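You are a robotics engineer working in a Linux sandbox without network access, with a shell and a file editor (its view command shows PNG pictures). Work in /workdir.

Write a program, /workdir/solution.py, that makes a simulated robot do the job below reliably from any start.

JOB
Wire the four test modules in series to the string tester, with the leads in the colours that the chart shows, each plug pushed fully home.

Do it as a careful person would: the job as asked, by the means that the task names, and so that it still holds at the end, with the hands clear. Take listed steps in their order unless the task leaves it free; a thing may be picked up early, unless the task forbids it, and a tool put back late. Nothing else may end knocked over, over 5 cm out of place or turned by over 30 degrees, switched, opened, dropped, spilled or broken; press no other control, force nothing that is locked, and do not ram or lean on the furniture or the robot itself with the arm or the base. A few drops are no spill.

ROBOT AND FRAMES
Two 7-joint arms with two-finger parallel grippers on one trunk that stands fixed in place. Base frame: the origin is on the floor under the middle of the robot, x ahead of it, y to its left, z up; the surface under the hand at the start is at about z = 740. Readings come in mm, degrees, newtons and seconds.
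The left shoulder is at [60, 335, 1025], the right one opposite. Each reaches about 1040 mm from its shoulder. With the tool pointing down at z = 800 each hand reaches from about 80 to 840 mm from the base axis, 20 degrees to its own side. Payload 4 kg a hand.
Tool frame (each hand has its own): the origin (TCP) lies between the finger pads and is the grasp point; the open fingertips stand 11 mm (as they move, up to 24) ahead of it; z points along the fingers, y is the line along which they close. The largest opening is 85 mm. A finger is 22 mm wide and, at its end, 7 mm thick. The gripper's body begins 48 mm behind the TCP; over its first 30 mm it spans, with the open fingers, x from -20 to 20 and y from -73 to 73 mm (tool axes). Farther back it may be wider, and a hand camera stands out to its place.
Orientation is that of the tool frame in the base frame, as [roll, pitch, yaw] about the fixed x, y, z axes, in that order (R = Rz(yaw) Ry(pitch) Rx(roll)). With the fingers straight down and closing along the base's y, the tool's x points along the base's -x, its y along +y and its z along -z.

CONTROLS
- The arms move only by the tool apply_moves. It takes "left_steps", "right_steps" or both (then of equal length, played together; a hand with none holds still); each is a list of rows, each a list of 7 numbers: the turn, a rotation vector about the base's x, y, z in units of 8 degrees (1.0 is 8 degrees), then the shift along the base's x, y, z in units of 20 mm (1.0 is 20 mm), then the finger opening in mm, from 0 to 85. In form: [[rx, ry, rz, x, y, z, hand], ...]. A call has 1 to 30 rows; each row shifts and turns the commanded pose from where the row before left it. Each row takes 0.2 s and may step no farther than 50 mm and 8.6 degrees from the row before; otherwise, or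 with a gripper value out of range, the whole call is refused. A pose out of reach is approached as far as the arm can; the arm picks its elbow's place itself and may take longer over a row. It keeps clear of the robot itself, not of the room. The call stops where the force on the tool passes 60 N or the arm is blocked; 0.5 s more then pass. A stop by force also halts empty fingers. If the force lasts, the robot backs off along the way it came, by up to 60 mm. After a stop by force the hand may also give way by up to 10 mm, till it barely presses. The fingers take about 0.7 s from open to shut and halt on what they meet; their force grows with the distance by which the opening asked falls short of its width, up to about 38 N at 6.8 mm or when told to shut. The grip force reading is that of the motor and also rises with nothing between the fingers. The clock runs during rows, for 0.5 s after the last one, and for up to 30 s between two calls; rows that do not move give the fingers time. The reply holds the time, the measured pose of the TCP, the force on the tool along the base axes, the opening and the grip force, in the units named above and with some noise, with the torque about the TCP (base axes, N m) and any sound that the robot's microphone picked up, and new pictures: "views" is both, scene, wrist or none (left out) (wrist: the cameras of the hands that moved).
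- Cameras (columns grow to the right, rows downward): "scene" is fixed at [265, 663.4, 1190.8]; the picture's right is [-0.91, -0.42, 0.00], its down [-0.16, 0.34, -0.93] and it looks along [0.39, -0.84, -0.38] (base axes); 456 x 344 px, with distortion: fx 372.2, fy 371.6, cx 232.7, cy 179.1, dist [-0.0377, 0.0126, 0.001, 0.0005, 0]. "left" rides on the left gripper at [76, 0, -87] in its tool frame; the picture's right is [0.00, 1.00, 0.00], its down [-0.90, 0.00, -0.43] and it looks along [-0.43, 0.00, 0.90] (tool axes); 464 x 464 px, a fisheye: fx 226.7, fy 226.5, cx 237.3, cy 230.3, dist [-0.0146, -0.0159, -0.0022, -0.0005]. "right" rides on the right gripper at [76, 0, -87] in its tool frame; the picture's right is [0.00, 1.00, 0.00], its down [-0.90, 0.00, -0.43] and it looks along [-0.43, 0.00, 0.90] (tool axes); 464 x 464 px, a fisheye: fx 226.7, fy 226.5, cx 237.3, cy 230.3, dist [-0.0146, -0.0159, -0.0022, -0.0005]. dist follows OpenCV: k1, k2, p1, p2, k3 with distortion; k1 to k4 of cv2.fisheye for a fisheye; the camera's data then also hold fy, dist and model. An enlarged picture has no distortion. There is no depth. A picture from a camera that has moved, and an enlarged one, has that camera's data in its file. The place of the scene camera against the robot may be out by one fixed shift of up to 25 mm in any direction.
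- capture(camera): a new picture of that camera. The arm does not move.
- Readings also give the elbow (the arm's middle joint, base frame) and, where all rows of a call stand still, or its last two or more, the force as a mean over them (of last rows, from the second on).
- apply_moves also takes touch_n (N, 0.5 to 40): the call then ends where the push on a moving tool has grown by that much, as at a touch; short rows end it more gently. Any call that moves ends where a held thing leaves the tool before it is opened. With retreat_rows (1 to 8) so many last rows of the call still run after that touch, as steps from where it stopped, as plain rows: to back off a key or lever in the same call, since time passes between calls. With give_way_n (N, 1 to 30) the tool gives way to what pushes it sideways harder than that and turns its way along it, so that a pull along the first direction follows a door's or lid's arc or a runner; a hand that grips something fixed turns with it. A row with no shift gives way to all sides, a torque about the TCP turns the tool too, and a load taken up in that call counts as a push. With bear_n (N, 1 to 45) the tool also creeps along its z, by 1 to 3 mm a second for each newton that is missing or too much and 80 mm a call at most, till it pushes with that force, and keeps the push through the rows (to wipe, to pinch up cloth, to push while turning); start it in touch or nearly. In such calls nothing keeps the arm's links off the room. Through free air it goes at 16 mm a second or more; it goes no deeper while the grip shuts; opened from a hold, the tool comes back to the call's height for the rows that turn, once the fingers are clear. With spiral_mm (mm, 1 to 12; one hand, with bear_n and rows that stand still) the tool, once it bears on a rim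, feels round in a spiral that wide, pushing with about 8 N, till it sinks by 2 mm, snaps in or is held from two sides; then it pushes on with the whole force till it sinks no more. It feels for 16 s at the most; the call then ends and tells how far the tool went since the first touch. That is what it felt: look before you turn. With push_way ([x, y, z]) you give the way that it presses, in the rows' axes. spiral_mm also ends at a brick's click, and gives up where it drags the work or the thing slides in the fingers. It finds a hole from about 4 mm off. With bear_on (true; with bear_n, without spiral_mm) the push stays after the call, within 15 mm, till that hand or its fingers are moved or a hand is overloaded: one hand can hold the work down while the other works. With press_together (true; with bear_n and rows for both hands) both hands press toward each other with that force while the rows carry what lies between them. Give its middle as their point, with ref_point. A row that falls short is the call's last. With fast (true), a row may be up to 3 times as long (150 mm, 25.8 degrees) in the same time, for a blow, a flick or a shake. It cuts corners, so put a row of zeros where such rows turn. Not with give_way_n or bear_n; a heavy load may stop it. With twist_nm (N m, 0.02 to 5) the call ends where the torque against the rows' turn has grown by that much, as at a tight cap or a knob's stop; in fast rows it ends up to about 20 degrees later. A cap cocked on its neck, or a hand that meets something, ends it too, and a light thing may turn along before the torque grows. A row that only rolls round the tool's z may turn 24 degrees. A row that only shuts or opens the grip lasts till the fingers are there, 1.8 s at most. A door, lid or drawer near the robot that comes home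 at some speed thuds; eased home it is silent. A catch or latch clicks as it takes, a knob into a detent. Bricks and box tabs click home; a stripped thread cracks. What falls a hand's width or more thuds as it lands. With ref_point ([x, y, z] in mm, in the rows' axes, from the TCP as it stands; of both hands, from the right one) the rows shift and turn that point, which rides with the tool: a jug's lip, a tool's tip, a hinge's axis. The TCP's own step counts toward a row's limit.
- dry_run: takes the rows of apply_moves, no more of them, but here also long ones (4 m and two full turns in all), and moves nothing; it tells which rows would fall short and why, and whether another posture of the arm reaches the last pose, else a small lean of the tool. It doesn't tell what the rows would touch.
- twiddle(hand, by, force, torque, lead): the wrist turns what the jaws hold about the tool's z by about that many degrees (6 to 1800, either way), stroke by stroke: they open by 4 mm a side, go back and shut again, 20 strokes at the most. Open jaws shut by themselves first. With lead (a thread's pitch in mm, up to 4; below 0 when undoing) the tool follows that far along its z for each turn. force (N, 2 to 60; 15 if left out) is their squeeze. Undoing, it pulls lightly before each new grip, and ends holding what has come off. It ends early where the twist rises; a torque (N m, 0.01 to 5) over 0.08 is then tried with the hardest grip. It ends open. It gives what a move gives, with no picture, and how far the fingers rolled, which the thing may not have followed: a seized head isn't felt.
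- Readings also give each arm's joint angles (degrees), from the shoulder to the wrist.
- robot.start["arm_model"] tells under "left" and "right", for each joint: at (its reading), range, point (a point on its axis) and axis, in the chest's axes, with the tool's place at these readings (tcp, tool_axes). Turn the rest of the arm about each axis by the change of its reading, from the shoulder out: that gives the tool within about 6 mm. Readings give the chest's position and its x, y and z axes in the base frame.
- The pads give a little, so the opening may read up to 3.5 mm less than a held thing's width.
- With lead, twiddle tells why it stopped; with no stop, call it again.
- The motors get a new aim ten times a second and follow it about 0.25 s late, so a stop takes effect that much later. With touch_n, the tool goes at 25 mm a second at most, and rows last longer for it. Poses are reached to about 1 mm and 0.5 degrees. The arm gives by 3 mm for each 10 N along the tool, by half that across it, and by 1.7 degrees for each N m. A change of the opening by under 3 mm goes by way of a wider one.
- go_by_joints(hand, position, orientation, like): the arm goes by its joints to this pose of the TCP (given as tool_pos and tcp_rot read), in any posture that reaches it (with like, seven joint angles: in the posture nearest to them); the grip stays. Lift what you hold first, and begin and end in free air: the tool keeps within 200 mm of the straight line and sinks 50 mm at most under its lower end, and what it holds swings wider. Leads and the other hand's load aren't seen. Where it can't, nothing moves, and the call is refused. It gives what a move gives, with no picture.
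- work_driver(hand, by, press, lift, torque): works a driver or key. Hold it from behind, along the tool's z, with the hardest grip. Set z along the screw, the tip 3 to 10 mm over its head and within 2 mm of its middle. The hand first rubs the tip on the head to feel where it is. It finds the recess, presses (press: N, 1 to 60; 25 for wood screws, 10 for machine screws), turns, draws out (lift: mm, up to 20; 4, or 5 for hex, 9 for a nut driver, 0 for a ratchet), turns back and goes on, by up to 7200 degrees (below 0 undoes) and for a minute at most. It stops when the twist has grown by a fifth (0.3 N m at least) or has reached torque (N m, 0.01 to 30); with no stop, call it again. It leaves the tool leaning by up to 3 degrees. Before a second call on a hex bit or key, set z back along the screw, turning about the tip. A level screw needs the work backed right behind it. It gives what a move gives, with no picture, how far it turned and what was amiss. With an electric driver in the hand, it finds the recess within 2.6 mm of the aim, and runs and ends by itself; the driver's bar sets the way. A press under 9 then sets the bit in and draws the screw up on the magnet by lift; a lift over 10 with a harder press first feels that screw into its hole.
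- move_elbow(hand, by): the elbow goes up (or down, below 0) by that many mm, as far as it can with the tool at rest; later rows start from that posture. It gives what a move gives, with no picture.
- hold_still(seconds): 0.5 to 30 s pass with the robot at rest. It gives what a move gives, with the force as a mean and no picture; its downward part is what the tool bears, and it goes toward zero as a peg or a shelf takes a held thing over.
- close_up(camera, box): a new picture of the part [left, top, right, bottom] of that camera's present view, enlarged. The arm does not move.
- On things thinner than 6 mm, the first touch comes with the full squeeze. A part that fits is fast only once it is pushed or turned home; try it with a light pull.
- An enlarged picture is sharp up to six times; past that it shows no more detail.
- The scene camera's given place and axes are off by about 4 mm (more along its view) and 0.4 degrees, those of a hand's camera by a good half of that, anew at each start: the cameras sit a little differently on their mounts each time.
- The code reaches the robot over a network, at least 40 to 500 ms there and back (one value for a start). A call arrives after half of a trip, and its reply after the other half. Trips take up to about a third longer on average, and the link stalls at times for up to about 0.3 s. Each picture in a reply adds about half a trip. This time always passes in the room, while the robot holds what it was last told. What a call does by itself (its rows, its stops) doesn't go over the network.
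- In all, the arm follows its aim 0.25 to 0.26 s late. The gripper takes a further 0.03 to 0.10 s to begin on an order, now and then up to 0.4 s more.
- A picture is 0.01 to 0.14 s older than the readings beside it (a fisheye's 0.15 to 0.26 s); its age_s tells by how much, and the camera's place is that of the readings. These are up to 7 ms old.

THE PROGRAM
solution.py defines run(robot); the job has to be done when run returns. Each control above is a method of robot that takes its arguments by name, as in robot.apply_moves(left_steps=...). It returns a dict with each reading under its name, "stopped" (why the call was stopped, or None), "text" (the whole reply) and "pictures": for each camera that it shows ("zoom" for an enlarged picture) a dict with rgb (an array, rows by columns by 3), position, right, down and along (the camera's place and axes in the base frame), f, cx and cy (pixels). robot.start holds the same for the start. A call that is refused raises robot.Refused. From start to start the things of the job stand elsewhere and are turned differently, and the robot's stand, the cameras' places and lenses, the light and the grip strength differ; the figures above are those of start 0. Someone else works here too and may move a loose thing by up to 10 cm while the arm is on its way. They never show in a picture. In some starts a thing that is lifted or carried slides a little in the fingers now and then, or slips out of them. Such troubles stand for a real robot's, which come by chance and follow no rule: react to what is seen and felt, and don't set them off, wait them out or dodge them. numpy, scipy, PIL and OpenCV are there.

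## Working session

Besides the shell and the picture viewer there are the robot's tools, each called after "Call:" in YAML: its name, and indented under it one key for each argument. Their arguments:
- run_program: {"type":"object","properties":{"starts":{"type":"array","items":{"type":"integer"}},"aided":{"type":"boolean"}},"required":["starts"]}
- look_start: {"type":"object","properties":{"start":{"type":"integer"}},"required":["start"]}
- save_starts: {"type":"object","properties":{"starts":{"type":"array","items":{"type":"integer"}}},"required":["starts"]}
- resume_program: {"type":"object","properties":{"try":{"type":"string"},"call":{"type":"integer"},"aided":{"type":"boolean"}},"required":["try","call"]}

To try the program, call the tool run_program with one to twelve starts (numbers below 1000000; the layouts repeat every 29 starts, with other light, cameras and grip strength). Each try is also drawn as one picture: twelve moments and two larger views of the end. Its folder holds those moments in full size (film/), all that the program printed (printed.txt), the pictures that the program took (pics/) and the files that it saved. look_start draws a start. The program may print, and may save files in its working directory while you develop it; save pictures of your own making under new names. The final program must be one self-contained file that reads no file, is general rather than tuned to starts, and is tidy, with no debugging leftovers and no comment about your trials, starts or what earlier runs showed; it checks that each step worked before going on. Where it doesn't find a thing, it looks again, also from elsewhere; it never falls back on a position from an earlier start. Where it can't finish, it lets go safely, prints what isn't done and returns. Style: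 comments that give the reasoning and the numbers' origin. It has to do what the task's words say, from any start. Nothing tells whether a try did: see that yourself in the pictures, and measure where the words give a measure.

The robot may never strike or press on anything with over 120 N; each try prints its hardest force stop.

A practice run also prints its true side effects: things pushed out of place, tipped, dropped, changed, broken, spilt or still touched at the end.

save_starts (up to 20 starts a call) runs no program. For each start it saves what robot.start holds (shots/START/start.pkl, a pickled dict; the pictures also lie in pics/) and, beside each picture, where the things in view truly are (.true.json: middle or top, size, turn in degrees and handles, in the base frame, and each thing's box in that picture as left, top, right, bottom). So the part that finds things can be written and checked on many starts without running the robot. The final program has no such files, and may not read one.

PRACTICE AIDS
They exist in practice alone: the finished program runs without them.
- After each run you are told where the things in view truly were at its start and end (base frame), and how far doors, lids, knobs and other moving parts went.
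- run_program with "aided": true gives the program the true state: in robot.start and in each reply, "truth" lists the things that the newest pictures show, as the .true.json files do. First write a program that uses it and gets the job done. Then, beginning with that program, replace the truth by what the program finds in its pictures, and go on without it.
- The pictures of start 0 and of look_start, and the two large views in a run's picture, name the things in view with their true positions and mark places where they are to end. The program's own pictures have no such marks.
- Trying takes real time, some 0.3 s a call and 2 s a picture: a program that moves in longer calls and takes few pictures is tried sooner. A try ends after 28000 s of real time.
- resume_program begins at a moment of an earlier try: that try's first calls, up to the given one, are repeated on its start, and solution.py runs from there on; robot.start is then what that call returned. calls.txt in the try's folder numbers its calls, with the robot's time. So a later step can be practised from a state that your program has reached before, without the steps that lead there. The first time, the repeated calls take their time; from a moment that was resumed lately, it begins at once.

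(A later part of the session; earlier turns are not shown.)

View /workdir/runs/046_start323/film.png

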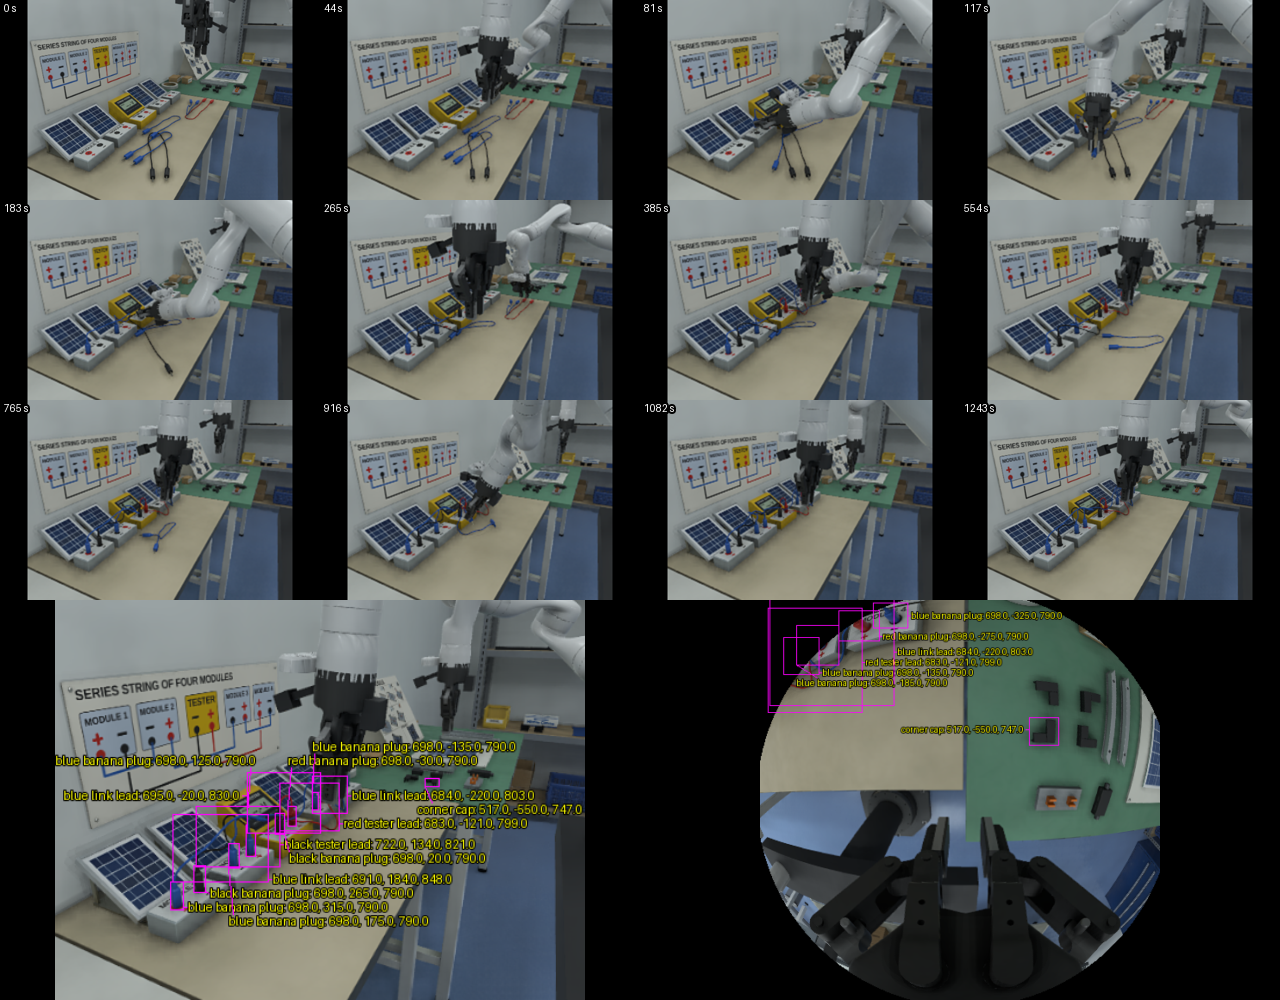

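View /workdir/runs/046_start318/film.png

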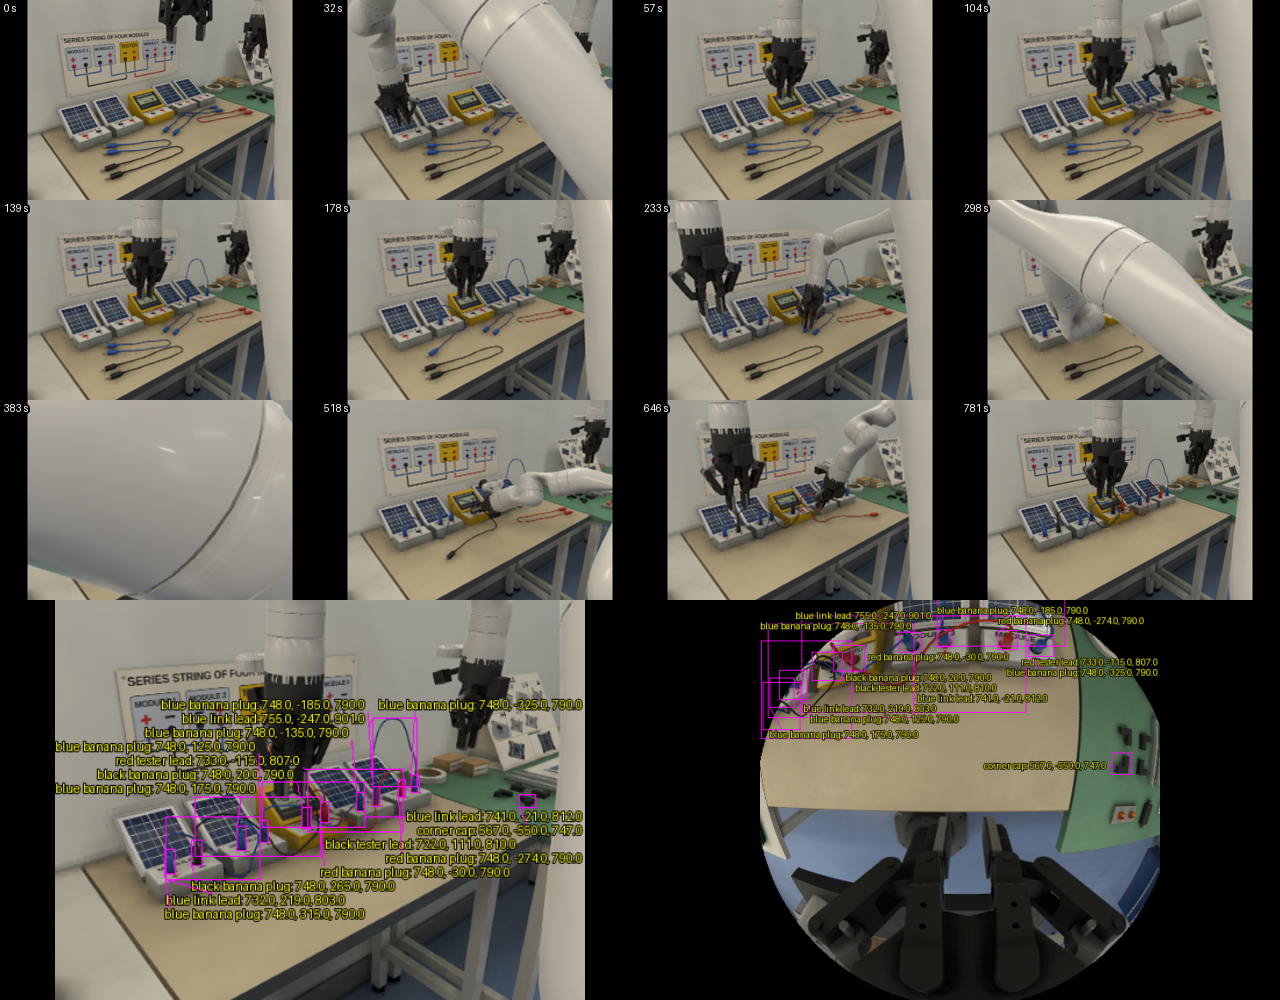

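```bash
cd /workdir && cat dev/t50.py; cat dev/res.py; cat dev/lg.sh; cat dev/build.py; ls dev | head -100; ls runs/046_start323/pics | grep png | wc -l; awk '{printf "%s:%s:%s ", $1,$2,substr($4,1,5)} END{print ""}' runs/046_start323/calls.txt | cut -c1-9000
```

```text
from lib import *
import sys
fs=sorted(glob.glob(f'/workdir/runs/{sys.argv[1]}/pics/*.png'))
a,b=int(sys.argv[2]),int(sys.argv[3])
fs=fs[a:b or None]
ims=[cv2.resize(cv2.imread(f),(300,300),interpolation=cv2.INTER_AREA) for f in fs]
sheet(ims,int(sys.argv[4]),labels=[f.split('/')[-1][:-4] for f in fs])
# python3 dev/res.py RUN CALL [extra tail]  -> solution.py that carries on from that call
import sys,pickle,re,subprocess,numpy as np,json,glob
run,n=sys.argv[1],int(sys.argv[2])
eyes,at,axes=pickle.load(open(f'/workdir/runs/{run}/cal.pkl','rb'))
st=pickle.load(open(f'/workdir/shots/{int(run.split("start")[1])%29}/start.pkl','rb'))
keep={k:st[k] for k in ('arm_model','chest position','chest axes')}
seated=[]
for l in open(f'/workdir/runs/{run}/dbg.txt'):
    m=re.match(r'\[ *(\d+) .*proud (module \d .|tester .)',l)
    if m and int(m[1])<=n and 'None' not in l: seated.append(m[2])
js=lambda o:json.dumps(o,default=lambda a:np.asarray(a).tolist())
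open('/tmp/res_tail.py','w').write(f'''
_R=_json.loads({js([eyes,at,axes,keep,seated])!r}); _S['verbose']=True
_init=Job.__init__
def _init2(j,r):
    o=dict(r.hold_still(seconds=0.5)); o['pictures']={{s:r.capture(camera=s)['pictures'][s] for s in HANDS}}
    r.start={{**_R[3],**o}}; _init(j,r)
    for h in j.hands:
        h.stance[3]=nearest_turn(h.stance[3],360); h.mount=Pose(*_R[0][h.side]['mount']); h.gain=np.array(_R[0][h.side]['gain'])
    j.rig=Rig(Pose(_R[1],_R[2]),np.array([1,0,0,1,0,1,0,1,1,0.]))
    for lead,link in zip(j.leads,CHART):
        for s in link[1:]:
            if s in _R[4]: lead.ends.pop(); lead.sockets=link[1:]; j.rig.seated[s]=link[0]
Job.__init__=_init2
''')
subprocess.run(['python3','/workdir/dev/build.py','/workdir/dev/dbg.py','/tmp/res_tail.py']+sys.argv[3:])
print(seated)
#!/bin/bash
# lg.sh RUN FROM TO [pattern]
awk -v a=$2 -v b=$3 '{n=substr($0,2,3)+0; if(n>=a&&n<=b)print}' /workdir/runs/$1/dbg.txt | grep -E "${4:-NEXT|plan |ASIDE|SHIFT|FISH|REPLUG|UNTWIST|PRINT|push |CABLE|SWEEP|picked|force on the tool passed|out of reach|left the|heard: [^s]|joints}" | sed 's/; the commanded.*//; s/ *[0-9]*s *[0-9]*r\]/]/; s/tilt.*F/F/' | cut -c1-${W:-150}
import sys,glob
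parts=[open(f).read().rstrip('\n') for f in sorted(glob.glob('/workdir/src/[a-z]_*.py'))]
parts+=[open(f).read().rstrip('\n') for f in sys.argv[1:]]
open('/workdir/solution.py','w').write('\n\n\n'.join(parts)+'\n')
compile(open('/workdir/solution.py').read(),'solution.py','exec')
base.py
build.py
dbg.py
e1.py
e2.py
e3.py
e4.py
e40.py
e41.py
e42.py
e5.py
e6.py
e7.py
ed.py
final_v6.py
final_v7.py
geo.py
kin.py
lg.sh
lib.py
m.py
mont.py
res.py
src_v1
src_v2
src_v3
src_v4
src_v5
src_v6
src_v7
t1.py
t10.py
t11.py
t12.py
t13.py
t14.py
t15.py
t16.py
t17.py
t2.py
t20.py
t21.py
t22.py
t23.py
t24.py
t3.py
t4.py
t40.py
t41.py
t42.py
t43.py
t5.py
t50.py
t6.py
t7.py
t8.py
t9.py
verb.py
x1.py
x2.py
x3.py
x_unt.py
158
1:5.8:apply 2:6.2:captu 3:8.1:apply 4:18.2:go_by 5:19.8:apply 6:20.2:captu 7:23.4:apply 8:23.9:close 9:27.0:apply 10:27.5:close 11:30.6:apply 12:31.1:close 13:34.3:apply 14:34.6:close 15:37.4:apply 16:40.3:apply 17:40.7:close 18:44.0:apply 19:44.4:close 20:48.1:apply 21:48.6:close 22:51.8:apply 23:52.1:close 24:54.9:apply 25:56.5:apply 26:56.9:captu 27:57.5:captu 28:58.7:close 29:59.7:close 30:60.5:close 31:62.1:go_by 32:66.2:apply 33:66.7:close 34:68.3:apply 35:69.9:apply 36:71.2:apply 37:74.0:apply 38:77.9:apply 39:78.3:close 40:80.8:apply 41:82.2:apply 42:83.5:apply 43:89.0:apply 44:90.3:apply 45:91.8:apply 46:92.3:close 47:102.7:apply 48:103.1:captu 49:103.7:captu 50:104.9:close 51:105.5:close 52:109.2:apply 53:109.7:close 54:111.2:apply 55:112.8:apply 56:114.2:apply 57:116.9:apply 58:120.7:apply 59:121.2:close 60:124.0:apply 61:125.3:apply 62:126.6:apply 63:130.8:apply 64:132.1:apply 65:133.6:apply 66:134.0:close 67:145.7:apply 68:146.1:captu 69:146.7:captu 70:147.9:close 71:148.9:close 72:149.7:close 73:152.0:apply 74:154.7:apply 75:155.2:close 76:156.7:apply 77:158.3:apply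 78:159.6:apply 79:162.5:apply 80:173.8:apply 81:174.2:close 82:176.9:apply 83:178.3:apply 84:179.7:apply 85:183.4:apply 86:184.7:apply 87:186.4:apply 88:186.8:close 89:200.1:apply 90:202.2:apply 91:202.7:captu 92:203.3:captu 93:204.1:close 94:205.9:close 95:206.5:close 96:207.1:close 97:210.2:apply 98:210.5:close 99:212.1:apply 100:213.8:apply 101:215.1:apply 102:217.9:apply 103:223.7:apply 104:224.1:close 105:226.8:apply 106:228.1:apply 107:229.5:apply 108:233.6:apply 109:235.0:apply 110:236.7:apply 111:237.1:close 112:247.9:apply 113:248.3:captu 114:248.9:captu 115:250.0:close 116:251.1:close 117:251.9:close 118:252.9:close 119:255.2:apply 120:258.7:go_by 121:262.6:apply 122:263.0:close 123:264.6:apply 124:266.2:apply 125:267.5:apply 126:270.3:apply 127:284.5:apply 128:284.9:close 129:288.0:apply 130:289.4:apply 131:290.7:apply 132:294.5:apply 133:295.8:apply 134:297.5:apply 135:297.9:close 136:311.8:apply 137:313.9:apply 138:314.4:captu 139:315.1:captu 140:316.0:close 141:316.9:close 142:320.7:go_by 143:324.0:apply 144:324.4:close 145:326.0:apply 146:327.8:apply 147:329.4:apply 148:332.1:apply 149:335.9:apply 150:336.4:close 151:339.1:apply 152:343.4:apply 153:344.7:apply 154:346.4:apply 155:346.9:close 156:357.6:apply 157:358.0:captu 158:358.6:captu 159:359.5:close 160:360.6:close 161:361.3:close 162:365.6:apply 163:366.0:close 164:367.3:apply 165:369.0:apply 166:370.4:apply 167:373.1:apply 168:379.2:apply 169:379.6:close 170:382.2:apply 171:383.6:apply 172:385.0:apply 173:397.4:apply 174:398.7:apply 175:400.3:apply 176:400.6:close 177:411.1:apply 178:411.5:captu 179:412.2:captu 180:413.1:close 181:415.5:apply 182:416.1:close 183:416.6:captu 184:418.9:apply 185:422.4:apply 186:423.9:apply 187:425.5:apply 188:427.0:apply 189:432.5:apply 190:434.2:apply 191:435.5:apply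 192:446.9:apply 193:448.7:apply 194:450.4:apply 195:450.8:captu 196:451.4:captu 197:452.2:close 198:452.9:close 199:453.5:close 200:457.2:apply 201:457.6:close 202:459.0:apply 203:460.6:apply 204:462.0:apply 205:464.8:apply 206:470.1:apply 207:470.5:close 208:473.3:apply 209:474.6:apply 210:475.9:apply 211:490.6:apply 212:492.3:apply 213:493.9:apply 214:494.3:close 215:506.1:apply 216:507.9:apply 217:508.3:captu 218:508.9:captu 219:509.8:close 220:510.4:close 221:513.5:apply 222:515.7:apply 223:516.1:close 224:516.8:captu 225:519.2:apply 226:523.2:apply 227:525.6:apply 228:526.9:apply 229:528.5:apply 230:530.2:apply 231:539.5:apply 232:541.2:apply 233:542.5:apply 234:554.4:apply 235:556.1:apply 236:558.2:apply 237:558.6:captu 238:559.2:captu 239:560.0:close 240:560.6:close 241:562.5:apply 242:571.8:go_by 243:584.3:apply 244:585.8:apply 245:588.6:apply 246:590.4:apply 247:592.9:apply 248:594.4:apply 249:596.9:apply 250:598.2:apply 251:600.9:apply 252:602.4:apply 253:605.0:apply 254:606.2:apply 255:608.7:apply 256:610.5:apply 257:613.1:apply 258:615.1:apply 259:617.6:apply 260:619.2:apply 261:621.8:apply 262:624.0:apply 263:626.4:apply 264:627.5:apply 265:634.0:apply 266:639.0:apply 267:643.7:apply 268:647.5:apply 269:650.3:apply 270:651.5:apply 271:656.4:go_by 272:659.3:apply 273:661.2:apply 274:661.6:captu 275:662.2:captu 276:663.0:close 277:663.9:close 278:666.2:apply 279:677.6:go_by 280:683.3:apply 281:683.8:close 282:685.4:apply 283:687.1:apply 284:688.4:apply 285:691.1:apply 286:696.4:apply 287:696.8:close 288:700.4:apply 289:701.9:apply 290:705.6:apply 291:708.3:apply 292:711.8:apply 293:712.2:close 294:713.3:close 295:716.7:apply 296:718.4:apply 297:722.0:apply 298:724.9:apply 299:728.5:apply 300:728.9:close 301:734.8:apply 302:738.2:apply 303:739.5:apply 304:753.0:apply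 305:756.5:apply 306:757.0:close 307:758.4:apply 308:765.2:apply 309:767.2:apply 310:767.6:captu 311:768.3:captu 312:769.1:close 313:770.0:close 314:771.9:apply 315:775.1:go_by 316:778.6:apply 317:779.0:close 318:780.6:apply 319:782.2:apply 320:783.5:apply 321:786.3:apply 322:789.6:apply 323:790.0:close 324:792.7:apply 325:794.1:apply 326:795.4:apply 327:800.6:apply 328:802.0:apply 329:803.5:apply 330:804.0:close 331:814.8:apply 332:816.6:apply 333:817.0:captu 334:817.6:captu 335:818.4:close 336:821.5:apply 337:824.0:apply 338:824.4:close 339:825.0:captu 340:827.8:apply 341:829.9:apply 342:831.7:apply 343:832.1:captu 344:832.7:captu 345:833.5:close 346:834.1:close 347:835.3:close 348:838.5:apply 349:841.3:apply 350:855.2:go_by 351:867.9:apply 352:869.2:apply 353:871.9:apply 354:894.2:apply 355:897.1:apply 356:916.1:apply 357:916.6:close 358:920.6:apply 359:922.0:apply 360:923.4:apply 361:927.2:apply 362:933.1:apply 363:934.8:apply 364:935.2:close 365:946.5:apply 366:948.2:apply 367:951.3:apply 368:951.7:captu 369:952.3:captu 370:953.1:close 371:953.9:close 372:954.5:close 373:957.1:apply 374:958.4:go_by 375:963.4:apply 376:963.8:close 377:965.3:apply 378:967.0:apply 379:968.3:apply 380:971.1:apply 381:976.3:apply 382:976.7:close 383:979.4:apply 384:980.8:apply 385:982.1:apply 386:994.7:apply 387:996.0:apply 388:997.5:apply 389:997.9:close 390:1009.0:apply 391:1012.1:apply 392:1012.5:close 393:1014.4:apply 394:1014.9:close 395:1016.9:apply 396:1017.3:close 397:1019.3:apply 398:1019.7:close 399:1021.9:apply 400:1022.3:close 401:1026.5:apply 402:1030.0:apply 403:1030.4:close 404:1032.6:apply 405:1033.0:close 406:1035.0:apply 407:1035.5:close 408:1037.8:apply 409:1038.2:close 410:1041.1:apply 411:1041.5:close 412:1043.2:apply 413:1048.3:go_by 414:1049.9:apply 415:1053.5:go_by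 416:1065.4:apply 417:1066.7:apply 418:1068.2:apply 419:1070.0:apply 420:1082.3:apply 421:1085.1:apply 422:1085.6:close 423:1087.6:apply 424:1088.0:close 425:1090.2:apply 426:1090.6:close 427:1093.4:apply 428:1093.8:close 429:1097.7:apply 430:1102.0:go_by 431:1115.4:apply 432:1116.7:apply 433:1118.2:apply 434:1120.9:apply 435:1125.6:apply 436:1126.0:close 437:1129.8:apply 438:1131.1:apply 439:1134.5:apply 440:1137.2:apply 441:1140.1:apply 442:1140.6:close 443:1142.5:close 444:1145.1:apply 445:1146.4:apply 446:1147.8:apply 447:1152.3:apply 448:1153.6:apply 449:1155.2:apply 450:1155.6:close 451:1167.5:apply 452:1168.8:apply 453:1185.3:go_by 454:1187.1:apply 455:1187.5:close 456:1189.4:apply 457:1189.9:close 458:1192.0:apply 459:1192.4:close 460:1194.5:apply 461:1196.2:apply 462:1196.6:close 463:1198.9:apply 464:1200.8:apply 465:1201.2:close 466:1204.3:apply 467:1207.9:apply 468:1208.3:close 469:1210.3:apply 470:1211.8:apply 471:1219.9:go_by 472:1221.7:apply 473:1222.1:close 474:1224.6:apply 475:1225.0:close 476:1227.0:apply 477:1227.4:close 478:1229.7:apply 479:1230.2:close 480:1232.1:apply 481:1232.5:close 482:1233.8:apply 483:1242.4:apply 
```

```bash
cd /workdir && grep -n "^def \|^class \|    def " solution.py
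```

```text
49:class Failed(Exception):
53:def unit(v):
58:def turn(axis, degrees):
62:def rotvec(matrix):
66:def frame_along(axis, up=UP):
74:def hand_axes(bearing, lean):
80:class Pose:
83:    def __init__(self, at, axes):
86:    def __matmul__(self, other):
89:    def inverse(self):
92:    def place(self, points):
95:    def local(self, points):
98:    def shifted(self, by):
101:    def nudged(self, step):
111:class View:
115:    def __init__(self, picture, tool, mount, gain):
123:    def project(self, points):
133:    def shows(self, points):
141:    def mm_per_pixel(self, point):
144:    def tint(self, colour):
164:    def read(self, image, points):
168:def covered(views, points, colours=COLOURS):
173:def read_pixels(image, pixels):
179:def grid(xs, ys, z):
184:def mosaic(views, colour, points):
197:def _patch(along, across):
213:class Plug:
216:    def __init__(self, colour, pose, score):
220:def likeness(view, colour, centres, axes):
228:def spot_plugs(view, colour, points, cell):
257:def distinct(plugs):
266:def in_line(view, plug, seat):
275:def _rings(part):
285:def outline(view, pose, parts):
310:def find_edges(profiles, offsets):
320:def seek_outline(view, colour, pose, reach, held):
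345:def fit_outline(views, colour, pose, slack, reaches, roll=0.0, held=False):
349:    def posed(step):
357:        def misses(step):
378:def pitched(bearing, pitch):
384:def angles_of(axis):
395:def best_of(plugs):
399:def measure_plug(views, sighting, bench):
435:def measure_held(view, colour, expected, width):
449:def follow_cable(views, plug, bench):
471:def circle(radius, count):
476:def disc_scores(tint, cell):
484:def find_row(views):
499:def find_disc(view, guess):
519:def vacant(view, seat):
521:    def whiteness(points):
529:def calibrate(row, mounts, sights):
534:    def unpack(p):
539:    def misses(p):
550:def _boxes(spacing, *boxes):
567:class Rig:
570:    def __init__(self, row, redness):
576:    def seat(self, socket):
581:    def neighbour(socket):
585:    def outer_side(self, socket):
589:    def under_a_disc(self, point):
594:    def heights(self, points, plugs=()):
612:    def clearance(self, path, plugs=()):
633:def stance(at, bearing, lean):
637:def pose_of(where):
641:def raised(where, by):
645:def between(stances, step=45.0, swing=8.0):
654:class Chain:
657:    def __init__(self, start, side):
664:    def forward(self, postures):
676:    def reach(self, postures, pose, rounds):
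688:    def postures_at(self, pose, count=60):
694:    def room(self, postures, path):
710:class Hand:
713:    def __init__(self, robot, side):
724:    def mirrored(self, shift):
728:    def read(self, reply, anew):
741:    def rows(self, aim, path):
750:    def play(self, rows, **options):
760:    def go(self, *stances, rest=0, **options):
772:    def must_go(self, *stances, **options):
776:    def has_room(self, *stances):
779:    def grip(self, opening):
783:    def best_posture(self, route):
798:    def take_posture(self, posture, where=None):
813:    def travel(self, where):
824:    def view(self, picture):
827:    def look(self):
831:    def zoom(self, points, margin):
845:def hold(angle, bite):
856:def stance_for(held, centre, bearing, pitch):
863:def nearest_turn(bearing, near):
867:def post(row, hand):
872:def viewpoint(target, bearing, lean, distance):
877:def footprint(where, z):
883:class Plan:
887:    def __init__(self, rig, hand, plug, socket, angle, bite, near, skew):
900:    def seated(self, held, swing=0):
903:    def way_out(self, where):
908:    def way_in(self, where):
914:    def route(self):
920:def apart(a, b):
929:class Lead:
932:    def __init__(self, colour):
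935:    def doubt(self, ends):
948:def recognise(leads, plugs):
951:    def share(order):
967:class Job:
968:    def __init__(self, robot):
976:    def set_up(self, shift):
1014:    def survey(self, shift):
1039:    def examine(self, plug):
1051:    def clutter(self, plug):
1057:    def failures_at(self, plug):
1062:    def swept_up(self, lead, ends, sockets):
1072:    def begun(self):
1075:    def choices(self):
1104:    def clearance(self, plug, *stances):
1109:    def deepest_plan(self, hand, plug, socket, angle, near, skew):
1123:    def nearer_first(self, y):
1126:    def plan(self, plug, socket):
1145:    def get_ready(self, hand, posture, route):
1153:    def leave(self, hand, *way):
1163:    def withdraw(self, hand):
1168:    def close_on(hand, grasp):
1176:    def pick(self, plan):
1198:    def cable_across(self, hand, socket, colours):
1211:    def lift(hand):
1215:    def look_in_hand(self, plan, held):
1233:    def sweep(self, plan, held, way):
1250:    def clear_socket(self, plan, held, way):
1261:    def press(hand, **options):
1266:    def push_in(self, plan, held):
1282:    def proud(self, view, socket, colour):
1289:    def let_go(self, plan):
1303:    def insert(self, plan, held, cable):
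1323:    def stands_out(self, socket, colour):
1342:    def put_in(self, plan, held, cable):
1352:    def wire(self, plan, posture):
1365:    def mess(self, lead, spot):
1376:    def clear_spots(self, lead, plug):
1386:    def look_closely(self, plug):
1400:    def ways_aside(self, plug, spot):
1419:    def shift_lead(self, grasp, down):
1439:    def move_aside(self, lead, plug):
1455:    def plan_from(self, socket):
1463:    def reach_in(self, plan, grasp, *onward):
1471:    def back_out(self, plan):
1476:    def in_the_way(self, socket, plug):
1486:    def untwist(self, socket):
1503:    def replug(self, lead, socket, out, *detour):
1522:    def fish(self, lead):
1535:    def advance(self, setbacks):
1569:    def inspect(self):
1585:    def work(self):
1607:    def clear_off(self):
1613:    def missing(self):
1619:def run(robot):
```

```bash
cd /workdir && sed -n 700,1625p solution.py | sed -n 1,470p
```

```text
            postures, miss, points = self.reach(postures, pose_of(where), 4)
            ends = np.minimum(postures - self.limits[:, 0], self.limits[:, 1] - postures)
            ends[:, 3] = np.minimum(ends[:, 3], postures[:, 3] - np.radians(15))
            elbow = points[:, 3]
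            room = np.min([room, np.degrees(ends.min(1)), np.where(miss < 2e-3, 90, -90),
                           45 - np.degrees(abs(postures - before).max(1)),
                           (elbow[:, 2] - BENCH_Z - 200) / 3, outward * elbow[:, 1] / 3], 0)
        return room


class Hand:
    """One arm with its gripper and camera."""

    def __init__(self, robot, side):
        self.robot, self.side, self.chain = robot, side, Chain(robot.start, side)
        self.outward = 1 if side == "left" else -1
        self.opening, self.stance = OPEN, stance([0, 0, 0], 180, 0)
        self.read(robot.start, True)
        picture = robot.start["pictures"][side]
        axes = Rotation.from_matrix(np.column_stack([picture[k] for k in ("right", "down", "along")]))
        self.mount = self.pose.inverse() @ Pose(picture["position"], axes.as_matrix())
        self.gain = np.ones(3)
        self.wide = self.view(picture)

    def mirrored(self, shift):
        """A shift given for the left hand, as it is for this one."""
        return np.multiply(shift, [1, self.outward, 1])

    def read(self, reply, anew):
        """Takes in a reply.  After a stop, the next rows count `anew` from where the tool is."""
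        self.reply = reply
        axes = Rotation.from_euler("xyz", reply[self.side + "_tcp_rot"], degrees=True).as_matrix()
        self.pose = Pose(reply[self.side + "_tool_pos"], axes)
        self.posture = np.radians(reply[self.side + "_joint angles"])
        self.width = reply[self.side + "_opening"]
        if anew:
            bearing = np.degrees(np.arctan2(axes[0, 1], -axes[1, 1]))
            bearing += 360 * round((self.stance[3] - bearing) / 360)
            self.aim = self.pose
            self.stance = stance(self.pose.at, bearing, np.degrees(np.arctan2(-axes[2, 0], -axes[2, 2])))

    def rows(self, aim, path):
        rows = []
        for pose in map(pose_of, path):
            swing, shift = np.degrees(rotvec(pose.axes @ aim.axes.T)), pose.at - aim.at
            count = int(max(np.linalg.norm(swing) / 8.5, np.linalg.norm(shift) / 49)) + 1
            rows += [np.r_[swing / 8 / count, shift / 20 / count, self.opening].tolist()] * count
            aim = pose
        return rows

    def play(self, rows, **options):
        """Plays rows and tells whether they all ran."""
        for i in range(0, len(rows), 30):
            reply = self.robot.apply_moves(**{self.side + "_steps": rows[i:i + 30]}, **options)
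            short = bool(reply["stopped"]) or "out of reach" in reply["text"]
            self.read(reply, short or "bear_n" in options)
            if short:
                return False
        return True

    def go(self, *stances, rest=0, **options):
        """Moves through the stances, then stays for `rest` rows.  Tells whether it got there."""
        path = between([self.stance, *stances])
        rows = self.rows(self.aim, path + path[-1:] * rest)
        self.aim, self.stance = pose_of(path[-1]), path[-1]
        if not self.play(rows, **options):
            # The bearing is counted on past full turns; take its count from the nearest stance.
            self.stance = min(path, key=lambda s: np.linalg.norm(s[:3] - self.pose.at))
            self.read(self.reply, True)
            return False
        return True

    def must_go(self, *stances, **options):
        if not self.go(*stances, **options):
            raise Failed(f"the {self.side} hand was stopped: {self.reply['stopped'] or 'out of reach'}")

    def has_room(self, *stances):
        return self.chain.room(self.posture[None], between([self.stance, *stances]))[0] > 2

    def grip(self, opening):
        self.opening = opening
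        self.play([[0, 0, 0, 0, 0, 0, opening]])

    def best_posture(self, route):
        """The most room that a posture leaves for a route from here, and that posture; None stands
        for the present one, which is kept if it leaves enough."""
        path = between([self.stance, *route])
        present = self.chain.room(self.posture[None], path)[0]
        if present > ROOM:
            return present, None
        postures = self.chain.postures_at(self.aim)
        room = self.chain.room(postures, [self.stance] + path)
        if present >= room.max(initial=-180) - 2:
            return present, None
        # Of postures that are about as good, the nearest is the quickest to get into.
        best = np.argmax(np.minimum(room, 2.5 * ROOM) - abs(postures - self.posture).max(1))
        return room[best], postures[best]

    def take_posture(self, posture, where=None):
        """Goes into a posture by the joints, with the hand in free air."""
        if posture is None:
            return
        where = self.stance if where is None else where
        pose = pose_of(where)
        angles = Rotation.from_matrix(pose.axes).as_euler("xyz", degrees=True)
        try:
            reply = self.robot.go_by_joints(hand=self.side, position=pose.at.tolist(),
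                                            orientation=angles.tolist(), like=np.degrees(posture).tolist())
        except self.robot.Refused as refusal:
            raise Failed(f"the {self.side} arm cannot change its posture: {refusal}")
        self.stance, self.aim = where, pose
        self.read(reply, bool(reply["stopped"]))

    def travel(self, where):
        """Goes to a stance in free air: straight if the joints allow it, else by the joints."""
        if abs(where - self.stance).max() < 1 or self.has_room(where) and self.go(where, rest=SETTLE):
            return
        self.go(raised(self.stance, max(0, HIGH - self.stance[2])))
        high = raised(where, max(0, HIGH - where[2]))
        postures = self.chain.postures_at(pose_of(high))
        if len(postures):
            self.take_posture(postures[self.chain.room(postures, between([high, where])).argmax()], high)
        self.must_go(where, rest=SETTLE)

    def view(self, picture):
        return View(picture, self.pose, self.mount, self.gain)

    def look(self):
        self.wide = self.view(self.robot.capture(camera=self.side)["pictures"][self.side])
        return self.wide

    def zoom(self, points, margin):
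        """An enlarged picture of the points and `margin` mm round them."""
        lens = copy.copy(self.wide)
        lens.pose = self.pose @ self.mount
        pixels = lens.project(np.atleast_2d(points))
        half = np.ptp(pixels, axis=0).max() / 2 + margin / lens.mm_per_pixel(np.atleast_2d(points).mean(0))
        half = np.clip(half, 38, 170)       # sharp up to six times; wider than this is too warped
        middle = np.clip((pixels.min(0) + pixels.max(0)) / 2, half, np.array(lens.rgb.shape[1::-1]) - half)
        box = [int(round(v)) for v in (*(middle - half), *(middle + half))]
        return self.view(self.robot.close_up(camera=self.side, box=box)["pictures"]["zoom"])


# ---------------------------------------------------------------------------------- plans

def hold(angle, bite):
    """A plug's pose in the tool frame with the fingers at `angle` to its pin.

    The pads end 23 mm ahead of the TCP and are 22 mm wide.  Their lower corner passes the plug's
    axis by `bite`; the other stays 7 mm behind its front, so that it clears a cable that lies on
    the unit when the plug is home."""
    s, c = np.sin(np.radians(angle)), np.cos(np.radians(angle))
    axes = np.array([[-s, 0, -c], [0, 1, 0], [c, 0, -s]])
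    return Pose(-axes @ [FRONT - 7 - 23 * c - 11 * s, 0, 23 * s + 11 * c - bite], axes)


def stance_for(held, centre, bearing, pitch):
    """The stance with its camera to `bearing` that puts a held plug at a place and a pitch."""
    pin = held.axes[:, 0]
    lean = pitch + np.degrees(np.arctan2(pin[2], -pin[0]))
    return stance(centre - hand_axes(bearing, lean) @ held.at, bearing, lean)


def nearest_turn(bearing, near):
    return (bearing - near + 180) % 360 - 180 + near


def post(row, hand):
    """Where a hand waits: its camera then takes in its half of the bench and the sockets."""
    return stance(row.place([-210, 210 * hand.outward, 195]), 360, -5)


def viewpoint(target, bearing, lean, distance):
    """The stance whose camera has the target at that distance, just above the fingers."""
    return stance(target - hand_axes(bearing, lean) @ (CAMERA + distance * SIGHT), bearing, lean)


def footprint(where, z):
    """Points at the height z under the fingertips of a stance, on their way from open to a plug."""
    tips = [[x, y, 23] for x in range(-12, 13, 3) for y in (-17, -13, -10, 10, 13, 17)]
    return pose_of(where).place(tips) * [1, 1, 0] + z * UP


class Plan:
    """One way for a hand to take a plug to its socket.  The hand's bearing at the plug is counted
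    from `near`; at the socket the hand faces the row, but for `skew` degrees."""

    def __init__(self, rig, hand, plug, socket, angle, bite, near, skew):
        self.hand, self.plug, self.socket, self.angle, self.skew = hand, plug, socket, angle, skew
        self.held = hold(angle, bite)
        bearing, pitch = angles_of(plug.pose.axes[:, 0])
        self.grasp = stance_for(self.held, plug.pose.at, nearest_turn(bearing + 180, near), pitch)
        self.look = raised(self.grasp, 65)      # from here the whole plug shows above the fingers
        self.lifted = raised(self.grasp, 55)
        self.facing = 360 + angles_of(rig.row.axes[:, 0])[0] + skew
        self.home = rig.seat(socket).at
        # Half way up and over the bare bench, which is a plain ground to measure the plug against.
        self.show = stance_for(self.held, self.home + rig.row.axes @ [-105, 0, 45], self.facing, -55)
        self.post = post(rig.row, hand)

    def seated(self, held, swing=0):
        return stance_for(held, self.home, self.facing + swing, -90)

    def way_out(self, where):
        """Back along the fingers till they are clear of the plug, then up and away."""
        back = where - [*(45 * hand_axes(*where[3:])[:, 2]), 0, 0]
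        return [back, back + [-35, 0, 60, 0, 35]]

    def way_in(self, where):
        """Onto a plug that is in its socket.  Coming in level, the fingers would wrap a cable that
        hangs in front of it round the plug and pinch it; so they pass over that and come down."""
        over = raised(where, 20)
        return [*self.way_out(over)[::-1], over, where]

    def route(self):
        seated = self.seated(self.held)
        return [raised(self.look, 40), self.look, self.grasp, self.lifted, self.show,
                raised(seated, 45), seated, *self.way_out(seated), self.post]


def apart(a, b):
    """How unlike two sightings of plugs are; about 1 for 30 mm or 45 degrees.  A plug with no score
    was not seen but only put there, so its place is rough and its turn unknown."""
    distance = np.linalg.norm((a.pose.at - b.pose.at)[:2])
    if not (a.score and b.score):
        return distance / 60
    return distance / 30 + np.linalg.norm(a.pose.axes[:, 0] - b.pose.axes[:, 0]) / 0.8


class Lead:
    """A lead: its loose plugs as last seen (None: not yet), and its two sockets once it is begun."""

    def __init__(self, colour):
        self.colour, self.ends, self.sockets = colour, [None, None], ()

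    def doubt(self, ends):
        """How unlikely it is that these sightings are its plugs.  A lead lies where it was last
        seen, or else as it was laid out: doubled, with its plugs side by side and 42 mm apart."""
        moved = sum(3 if new is None else 2.5 if old is None else min(2.5, apart(old, new))
                    for old, new in zip(self.ends, ends))
        if len(ends) < 2 or None in ends:
            return moved
        a, b = (plug.pose for plug in ends)
        gap, splay = np.linalg.norm(a.at - b.at), np.linalg.norm(a.axes[:, 0] - b.axes[:, 0])
        odd = min(4, abs(gap - 42) / 25 + splay / 0.6)
        return min(moved, 1.5 + odd) + 0.2 * odd


def recognise(leads, plugs):
    """Shares out sightings among the leads of their colour in the likeliest way.  A lead that is
    in at one end gets its other plug only if no other is about as likely."""
    def share(order):
        order = iter(order)
        shares = [[next(order) for _ in lead.ends] for lead in leads]
        return sum(lead.doubt(ends) for lead, ends in zip(leads, shares)), shares

    unseen = [None] * (sum(len(lead.ends) for lead in leads) - len(plugs))
    ways = sorted(map(share, itertools.permutations(plugs + unseen)), key=lambda way: way[0])
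    least, best = ways[0]
    for i, lead in enumerate(leads):
        rivals = [doubt for doubt, shares in ways if set(shares[i]) != set(best[i])]
        if len(lead.ends) == 2 or min(rivals, default=np.inf) > least + 0.4:
            lead.ends = [new or old for old, new in zip(lead.ends, best[i])]


# ---------------------------------------------------------------------------------- the job

class Job:
    def __init__(self, robot):
        self.hands, self.leads = [Hand(robot, side) for side in HANDS], [Lead(link[0]) for link in CHART]
        self.rig, self.views, self.loose = None, [], []
        self.mishaps = []       # plugs at which an attempt failed, as they lay then
        self.untwisted = set()  # sockets whose plug has been turned in them

    # ------------------------------------------------------------------------------ setting up

    def set_up(self, shift):
        """Finds the sockets and calibrates both cameras on them.  `shift` varies the viewpoints."""
        for hand in self.hands:
            # About where the hands start: from there a fisheye takes in the whole bench.
            hand.travel(stance([480, 210 * hand.outward, HIGH] + hand.mirrored(shift), 360, -8))
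            view = hand.look()
            # Most of what lies just ahead of the hand is bare bench.
            patch = grid(np.arange(480, 640, 8), np.arange(0, 260, 8) * hand.outward, BENCH_Z)
            gain = BENCH_RGB / np.median(view.read(view.rgb, patch).reshape(-1, 3), 0)
            hand.gain = hand.gain * gain
            view.rgb *= gain.astype(np.float32)
        wide = [hand.wide for hand in self.hands]
        row = find_row(wide)
        if row is None:
            raise Failed("the row of sockets was not found")
        sights = []
        for hand in self.hands:
            side = hand.outward
            for y, swing, lean, distance in ((155, 40, -15, 190), (155, 0, -33, 180),
                                             (295, 0, -5, 280), (295, -45, -15, 190)):
                module = row.place([0, y * side, 0])
                where = viewpoint(module, 360 + swing * side, lean, distance + shift[2])
                if hand.has_room(where) and hand.go(where, rest=2 * SETTLE):
                    view = hand.zoom(module, 50)
                    middles = [find_disc(view, guess) for guess in row.place(DISC_PLACES)]
                    sights += [(hand.side, view, number, view.project(middle))
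                               for number, middle in enumerate(middles) if middle is not None]
            hand.go(post(row, hand), rest=SETTLE)
        if any(sum(sight[0] == side for sight in sights) < 3 for side in HANDS):
            raise Failed("too few sockets were made out to calibrate the cameras")
        row, mounts = calibrate(row, {hand.side: hand.mount for hand in self.hands}, sights)
        for hand in self.hands:
            hand.mount = mounts[hand.side]
        faces = row.place(DISC_PLACES[:, None] + circle(6, 12))
        self.rig = Rig(row, mosaic(wide, "red", faces)[0].mean(1))

    # ------------------------------------------------------------------------------ looking

    def survey(self, shift):
        """Finds the loose plugs, looking from the posts moved by `shift`."""
        rig = self.rig
        for hand in self.hands:
            hand.travel(post(rig.row, hand) + [*hand.mirrored(shift), 0, 0])
        self.views, self.loose = [hand.look() for hand in self.hands], []
        for colour in COLOURS:
            leads = [lead for lead in self.leads if lead.colour == colour and lead.ends]
            wanted, found, plugs = sum(len(lead.ends) for lead in leads), [], []
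            for hand, view in zip(self.hands, self.views if leads else ()):
                half = np.arange(-295, 295, 2.0) + 205 * hand.outward
                points = rig.row.at + grid(np.arange(-340, 90, 2.0), half, HALF_WIDTH - BOX_HEIGHT)
                for plug in spot_plugs(view, colour, points, 2.0):
                    if not any(in_line(view, plug, rig.seat(socket)) for socket in rig.seated):
                        # Discs and solar cells look a little like plugs.
                        plug.score -= 0.15 * (rig.row.local(plug.pose.at)[0] > -25)
                        found.append(plug)
            for plug in distinct(found)[:wanted + 4]:
                if len(plugs) < wanted:
                    plug = plug if plug.score > 0.65 else self.examine(plug)
                    if plug.score > 0.5:
                        plugs = distinct(plugs + [plug])
            recognise(leads, plugs)
            self.loose += plugs

    def examine(self, plug):
        """The plug as an enlarged picture from the nearer hand shows it."""
        if plug.view is not None:
            return plug
        hand = min(self.hands, key=lambda hand: abs(hand.pose.at[1] - plug.pose.at[1]))
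        view = hand.zoom(plug.pose.at, 55)
        plug = measure_plug([view], plug, self.rig.bench)
        plug.view = view
        if self.rig.under_a_disc(plug.pose.at):
            plug.score = 0.0
        return plug

    def clutter(self, plug):
        """The share of the room for the fingers, and of the plug itself, that other things cover."""
        beside = plug.pose.place([[s, t, -5] for s in range(-20, 17, 3) for t in (-20, -16, -12, 12, 16, 20)])
        on_top = plug.pose.place([[s, 0, 7] for s in range(-28, 13, 2)])
        return covered(self.views, beside).mean() + (mosaic(self.views, plug.colour, on_top)[0] < 0.45).mean()

    def failures_at(self, plug):
        return sum(apart(plug, other) < 0.7 for other in self.mishaps)

    # ------------------------------------------------------------------------------ choosing

    def swept_up(self, lead, ends, sockets):
        """How many other plugs lie on the stretch of bench over which a lead will be drawn to its
        sockets, and so may be swept against the units."""
        corners = [plug.pose.place([along, across, 0]) for plug in ends
                   for along in (0, -CABLE[lead.colour] / 2 - 20) for across in (-20, 20)]
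        corners += [self.rig.sockets[socket] for socket in sockets]
        hull = cv2.convexHull(np.float32(corners)[:, :2].copy())
        return sum(np.clip(cv2.pointPolygonTest(hull, other.pose.at[:2].tolist(), True) / 40 + 0.5, 0, 1)
                   for other in self.loose if other not in ends)

    def begun(self):
        return next((lead for lead in self.leads if len(lead.ends) == 1), None)

    def choices(self):
        """What could go in next, the best first: (lead, plug, its socket, the lead's two sockets).

        A lead is finished before the next is begun, so that the blue ones cannot get mixed up."""
        rig, lead, options = self.rig, self.begun(), []
        if lead:
            return [(lead, plug, socket, lead.sockets) for plug in lead.ends if plug in self.loose
                    for socket in lead.sockets if socket not in rig.seated]
        for colour in COLOURS:
            # From left to right, like the chart, so that no lead has to cross the bench.
            leads = [lead for lead in self.leads if lead.colour == colour and lead.ends]
            leads.sort(key=lambda lead: -np.mean([plug.pose.at[1] for plug in lead.ends if plug] or [0]))
            links = [link[1:] for link in CHART if link[0] == colour and link[1] not in rig.seated]
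            for lead, sockets in zip(leads, links):
                ends = [plug for plug in lead.ends if plug in self.loose]
                # The link past the tester has little slack, and would lie on the tester's sockets.
                taut = ("module 3 -" in sockets) * sum(f"tester {sign}" not in rig.seated for sign in "+-")
                for first, socket in itertools.product(ends, sockets):
                    # Leads on top and near the units go first.  Taking the farther plug to the
                    # socket nearer the lead's bend leaves the other plug lying as it is.
                    second = ends[ends[0] is first and len(ends) > 1]
                    bend = np.mean([plug.pose.place([-CABLE[colour] / 2, 0, 0]) for plug in ends], 0)
                    cost = (10 * self.clutter(first) + 5 * self.clutter(second) + 5 * (first is second)
                            + self.swept_up(lead, ends, sockets) + 2 * self.failures_at(first) + 0.3 * taut
                            + 0.3 * (first.pose.at[0] < second.pose.at[0]) - first.pose.at[0] / 300
                            + np.linalg.norm(bend - rig.sockets[socket]) / 400)
                    options.append((cost, lead, first, socket, sockets))
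        return [option[1:] for option in sorted(options, key=lambda option: option[0])]

    def clearance(self, plug, *stances):
        """How far the hand stays above everything but that plug on its way through the stances."""
        others = [other for other in self.loose if apart(other, plug) > 0.6]
        return self.rig.clearance(between(stances, 20), others)

    def deepest_plan(self, hand, plug, socket, angle, near, skew):
        """The plan with the deeper of two bites that clears everything.  One leaves 1.7 mm under
        the fingers; the other passes over a cable, which is 4 mm thick.  There is none if a cable
        lies across the plug, for the fingers would pinch it and drag its lead along."""
        top = plug.pose.place([[s, 0, HALF_WIDTH] for s in range(-18, 13)])
        if covered([plug.view], top, set(COLOURS) - {plug.colour}).sum() > 3:
            return None
        for bite in (5.3, 2.5):
            plan = Plan(self.rig, hand, plug, socket, angle, bite, near, skew)
            cable = bite > 3 and covered([plug.view], footprint(plan.grasp, self.rig.bench + 2)).mean() > 0.04
            if not cable and self.clearance(plug, plan.look, plan.grasp) > 1:
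                return plan
        return None

    def nearer_first(self, y):
        return self.hands if y > self.rig.row.at[1] else self.hands[::-1]

    def plan(self, plug, socket):
        """The best plan for a plug and the posture to begin it in; None if there is none.  The usual
        angle is varied by 12 degrees if a unit or another plug is in the hand's way."""
        best, most = None, 0.0
        hands = self.nearer_first((plug.pose.at[1] + 2 * self.rig.sockets[socket][1]) / 3)
        for angle, hand, skew, near in itertools.product((66, 78, 54), hands, (0, 20), (360, 310, 410)):
            plan = self.deepest_plan(hand, plug, socket, angle, near, -skew * hand.outward)
            if (plan is None or (near != 360 and abs(plan.grasp[3] - 360) <= 180)
                    or self.rig.clearance([plan.seated(plan.held)]) < 2):
                continue
            room, posture = hand.best_posture(plan.route())
            if room > most:
                best, most = (plan, posture), room
            if room > ROOM:
                break
        return best

    # ------------------------------------------------------------------------------ one plug

    def get_ready(self, hand, posture, route):
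        """Moves the idle hand aside, so that the hands stay 400 mm apart, and takes the posture."""
        idle = self.hands[hand is self.hands[0]]
        needed = max(idle.outward * where[1] for where in route) + 400
        if idle.outward * idle.stance[1] < needed - 30:
            idle.travel(stance([idle.stance[0] - 50, idle.outward * needed, idle.stance[2] + 30], 360, 0))
        hand.take_posture(posture)

    def leave(self, hand, *way):
        """Takes an empty hand that way to its post, slowly enough to feel it hook a cable.  It then
        goes low in front of the row with its fingers down, so that the cable can drop off."""
        row = self.rig.row
        y = row.local(hand.pose.at)[1]
        for aside in (0, 60, -60, 0):
            if hand.go(*way, post(row, hand), rest=SETTLE, touch_n=TAUT) or not hand.reply["stopped"]:
                return
            way = [stance(row.place([-120, y + aside, 70]), 360, 0)]

    def withdraw(self, hand):
        hand.grip(OPEN)
        self.leave(hand, raised(hand.stance, max(0, self.rig.bench + 150 - hand.stance[2])))

    @staticmethod
    def close_on(hand, grasp):
        """Comes down gently on a grasp and shuts the fingers."""
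```

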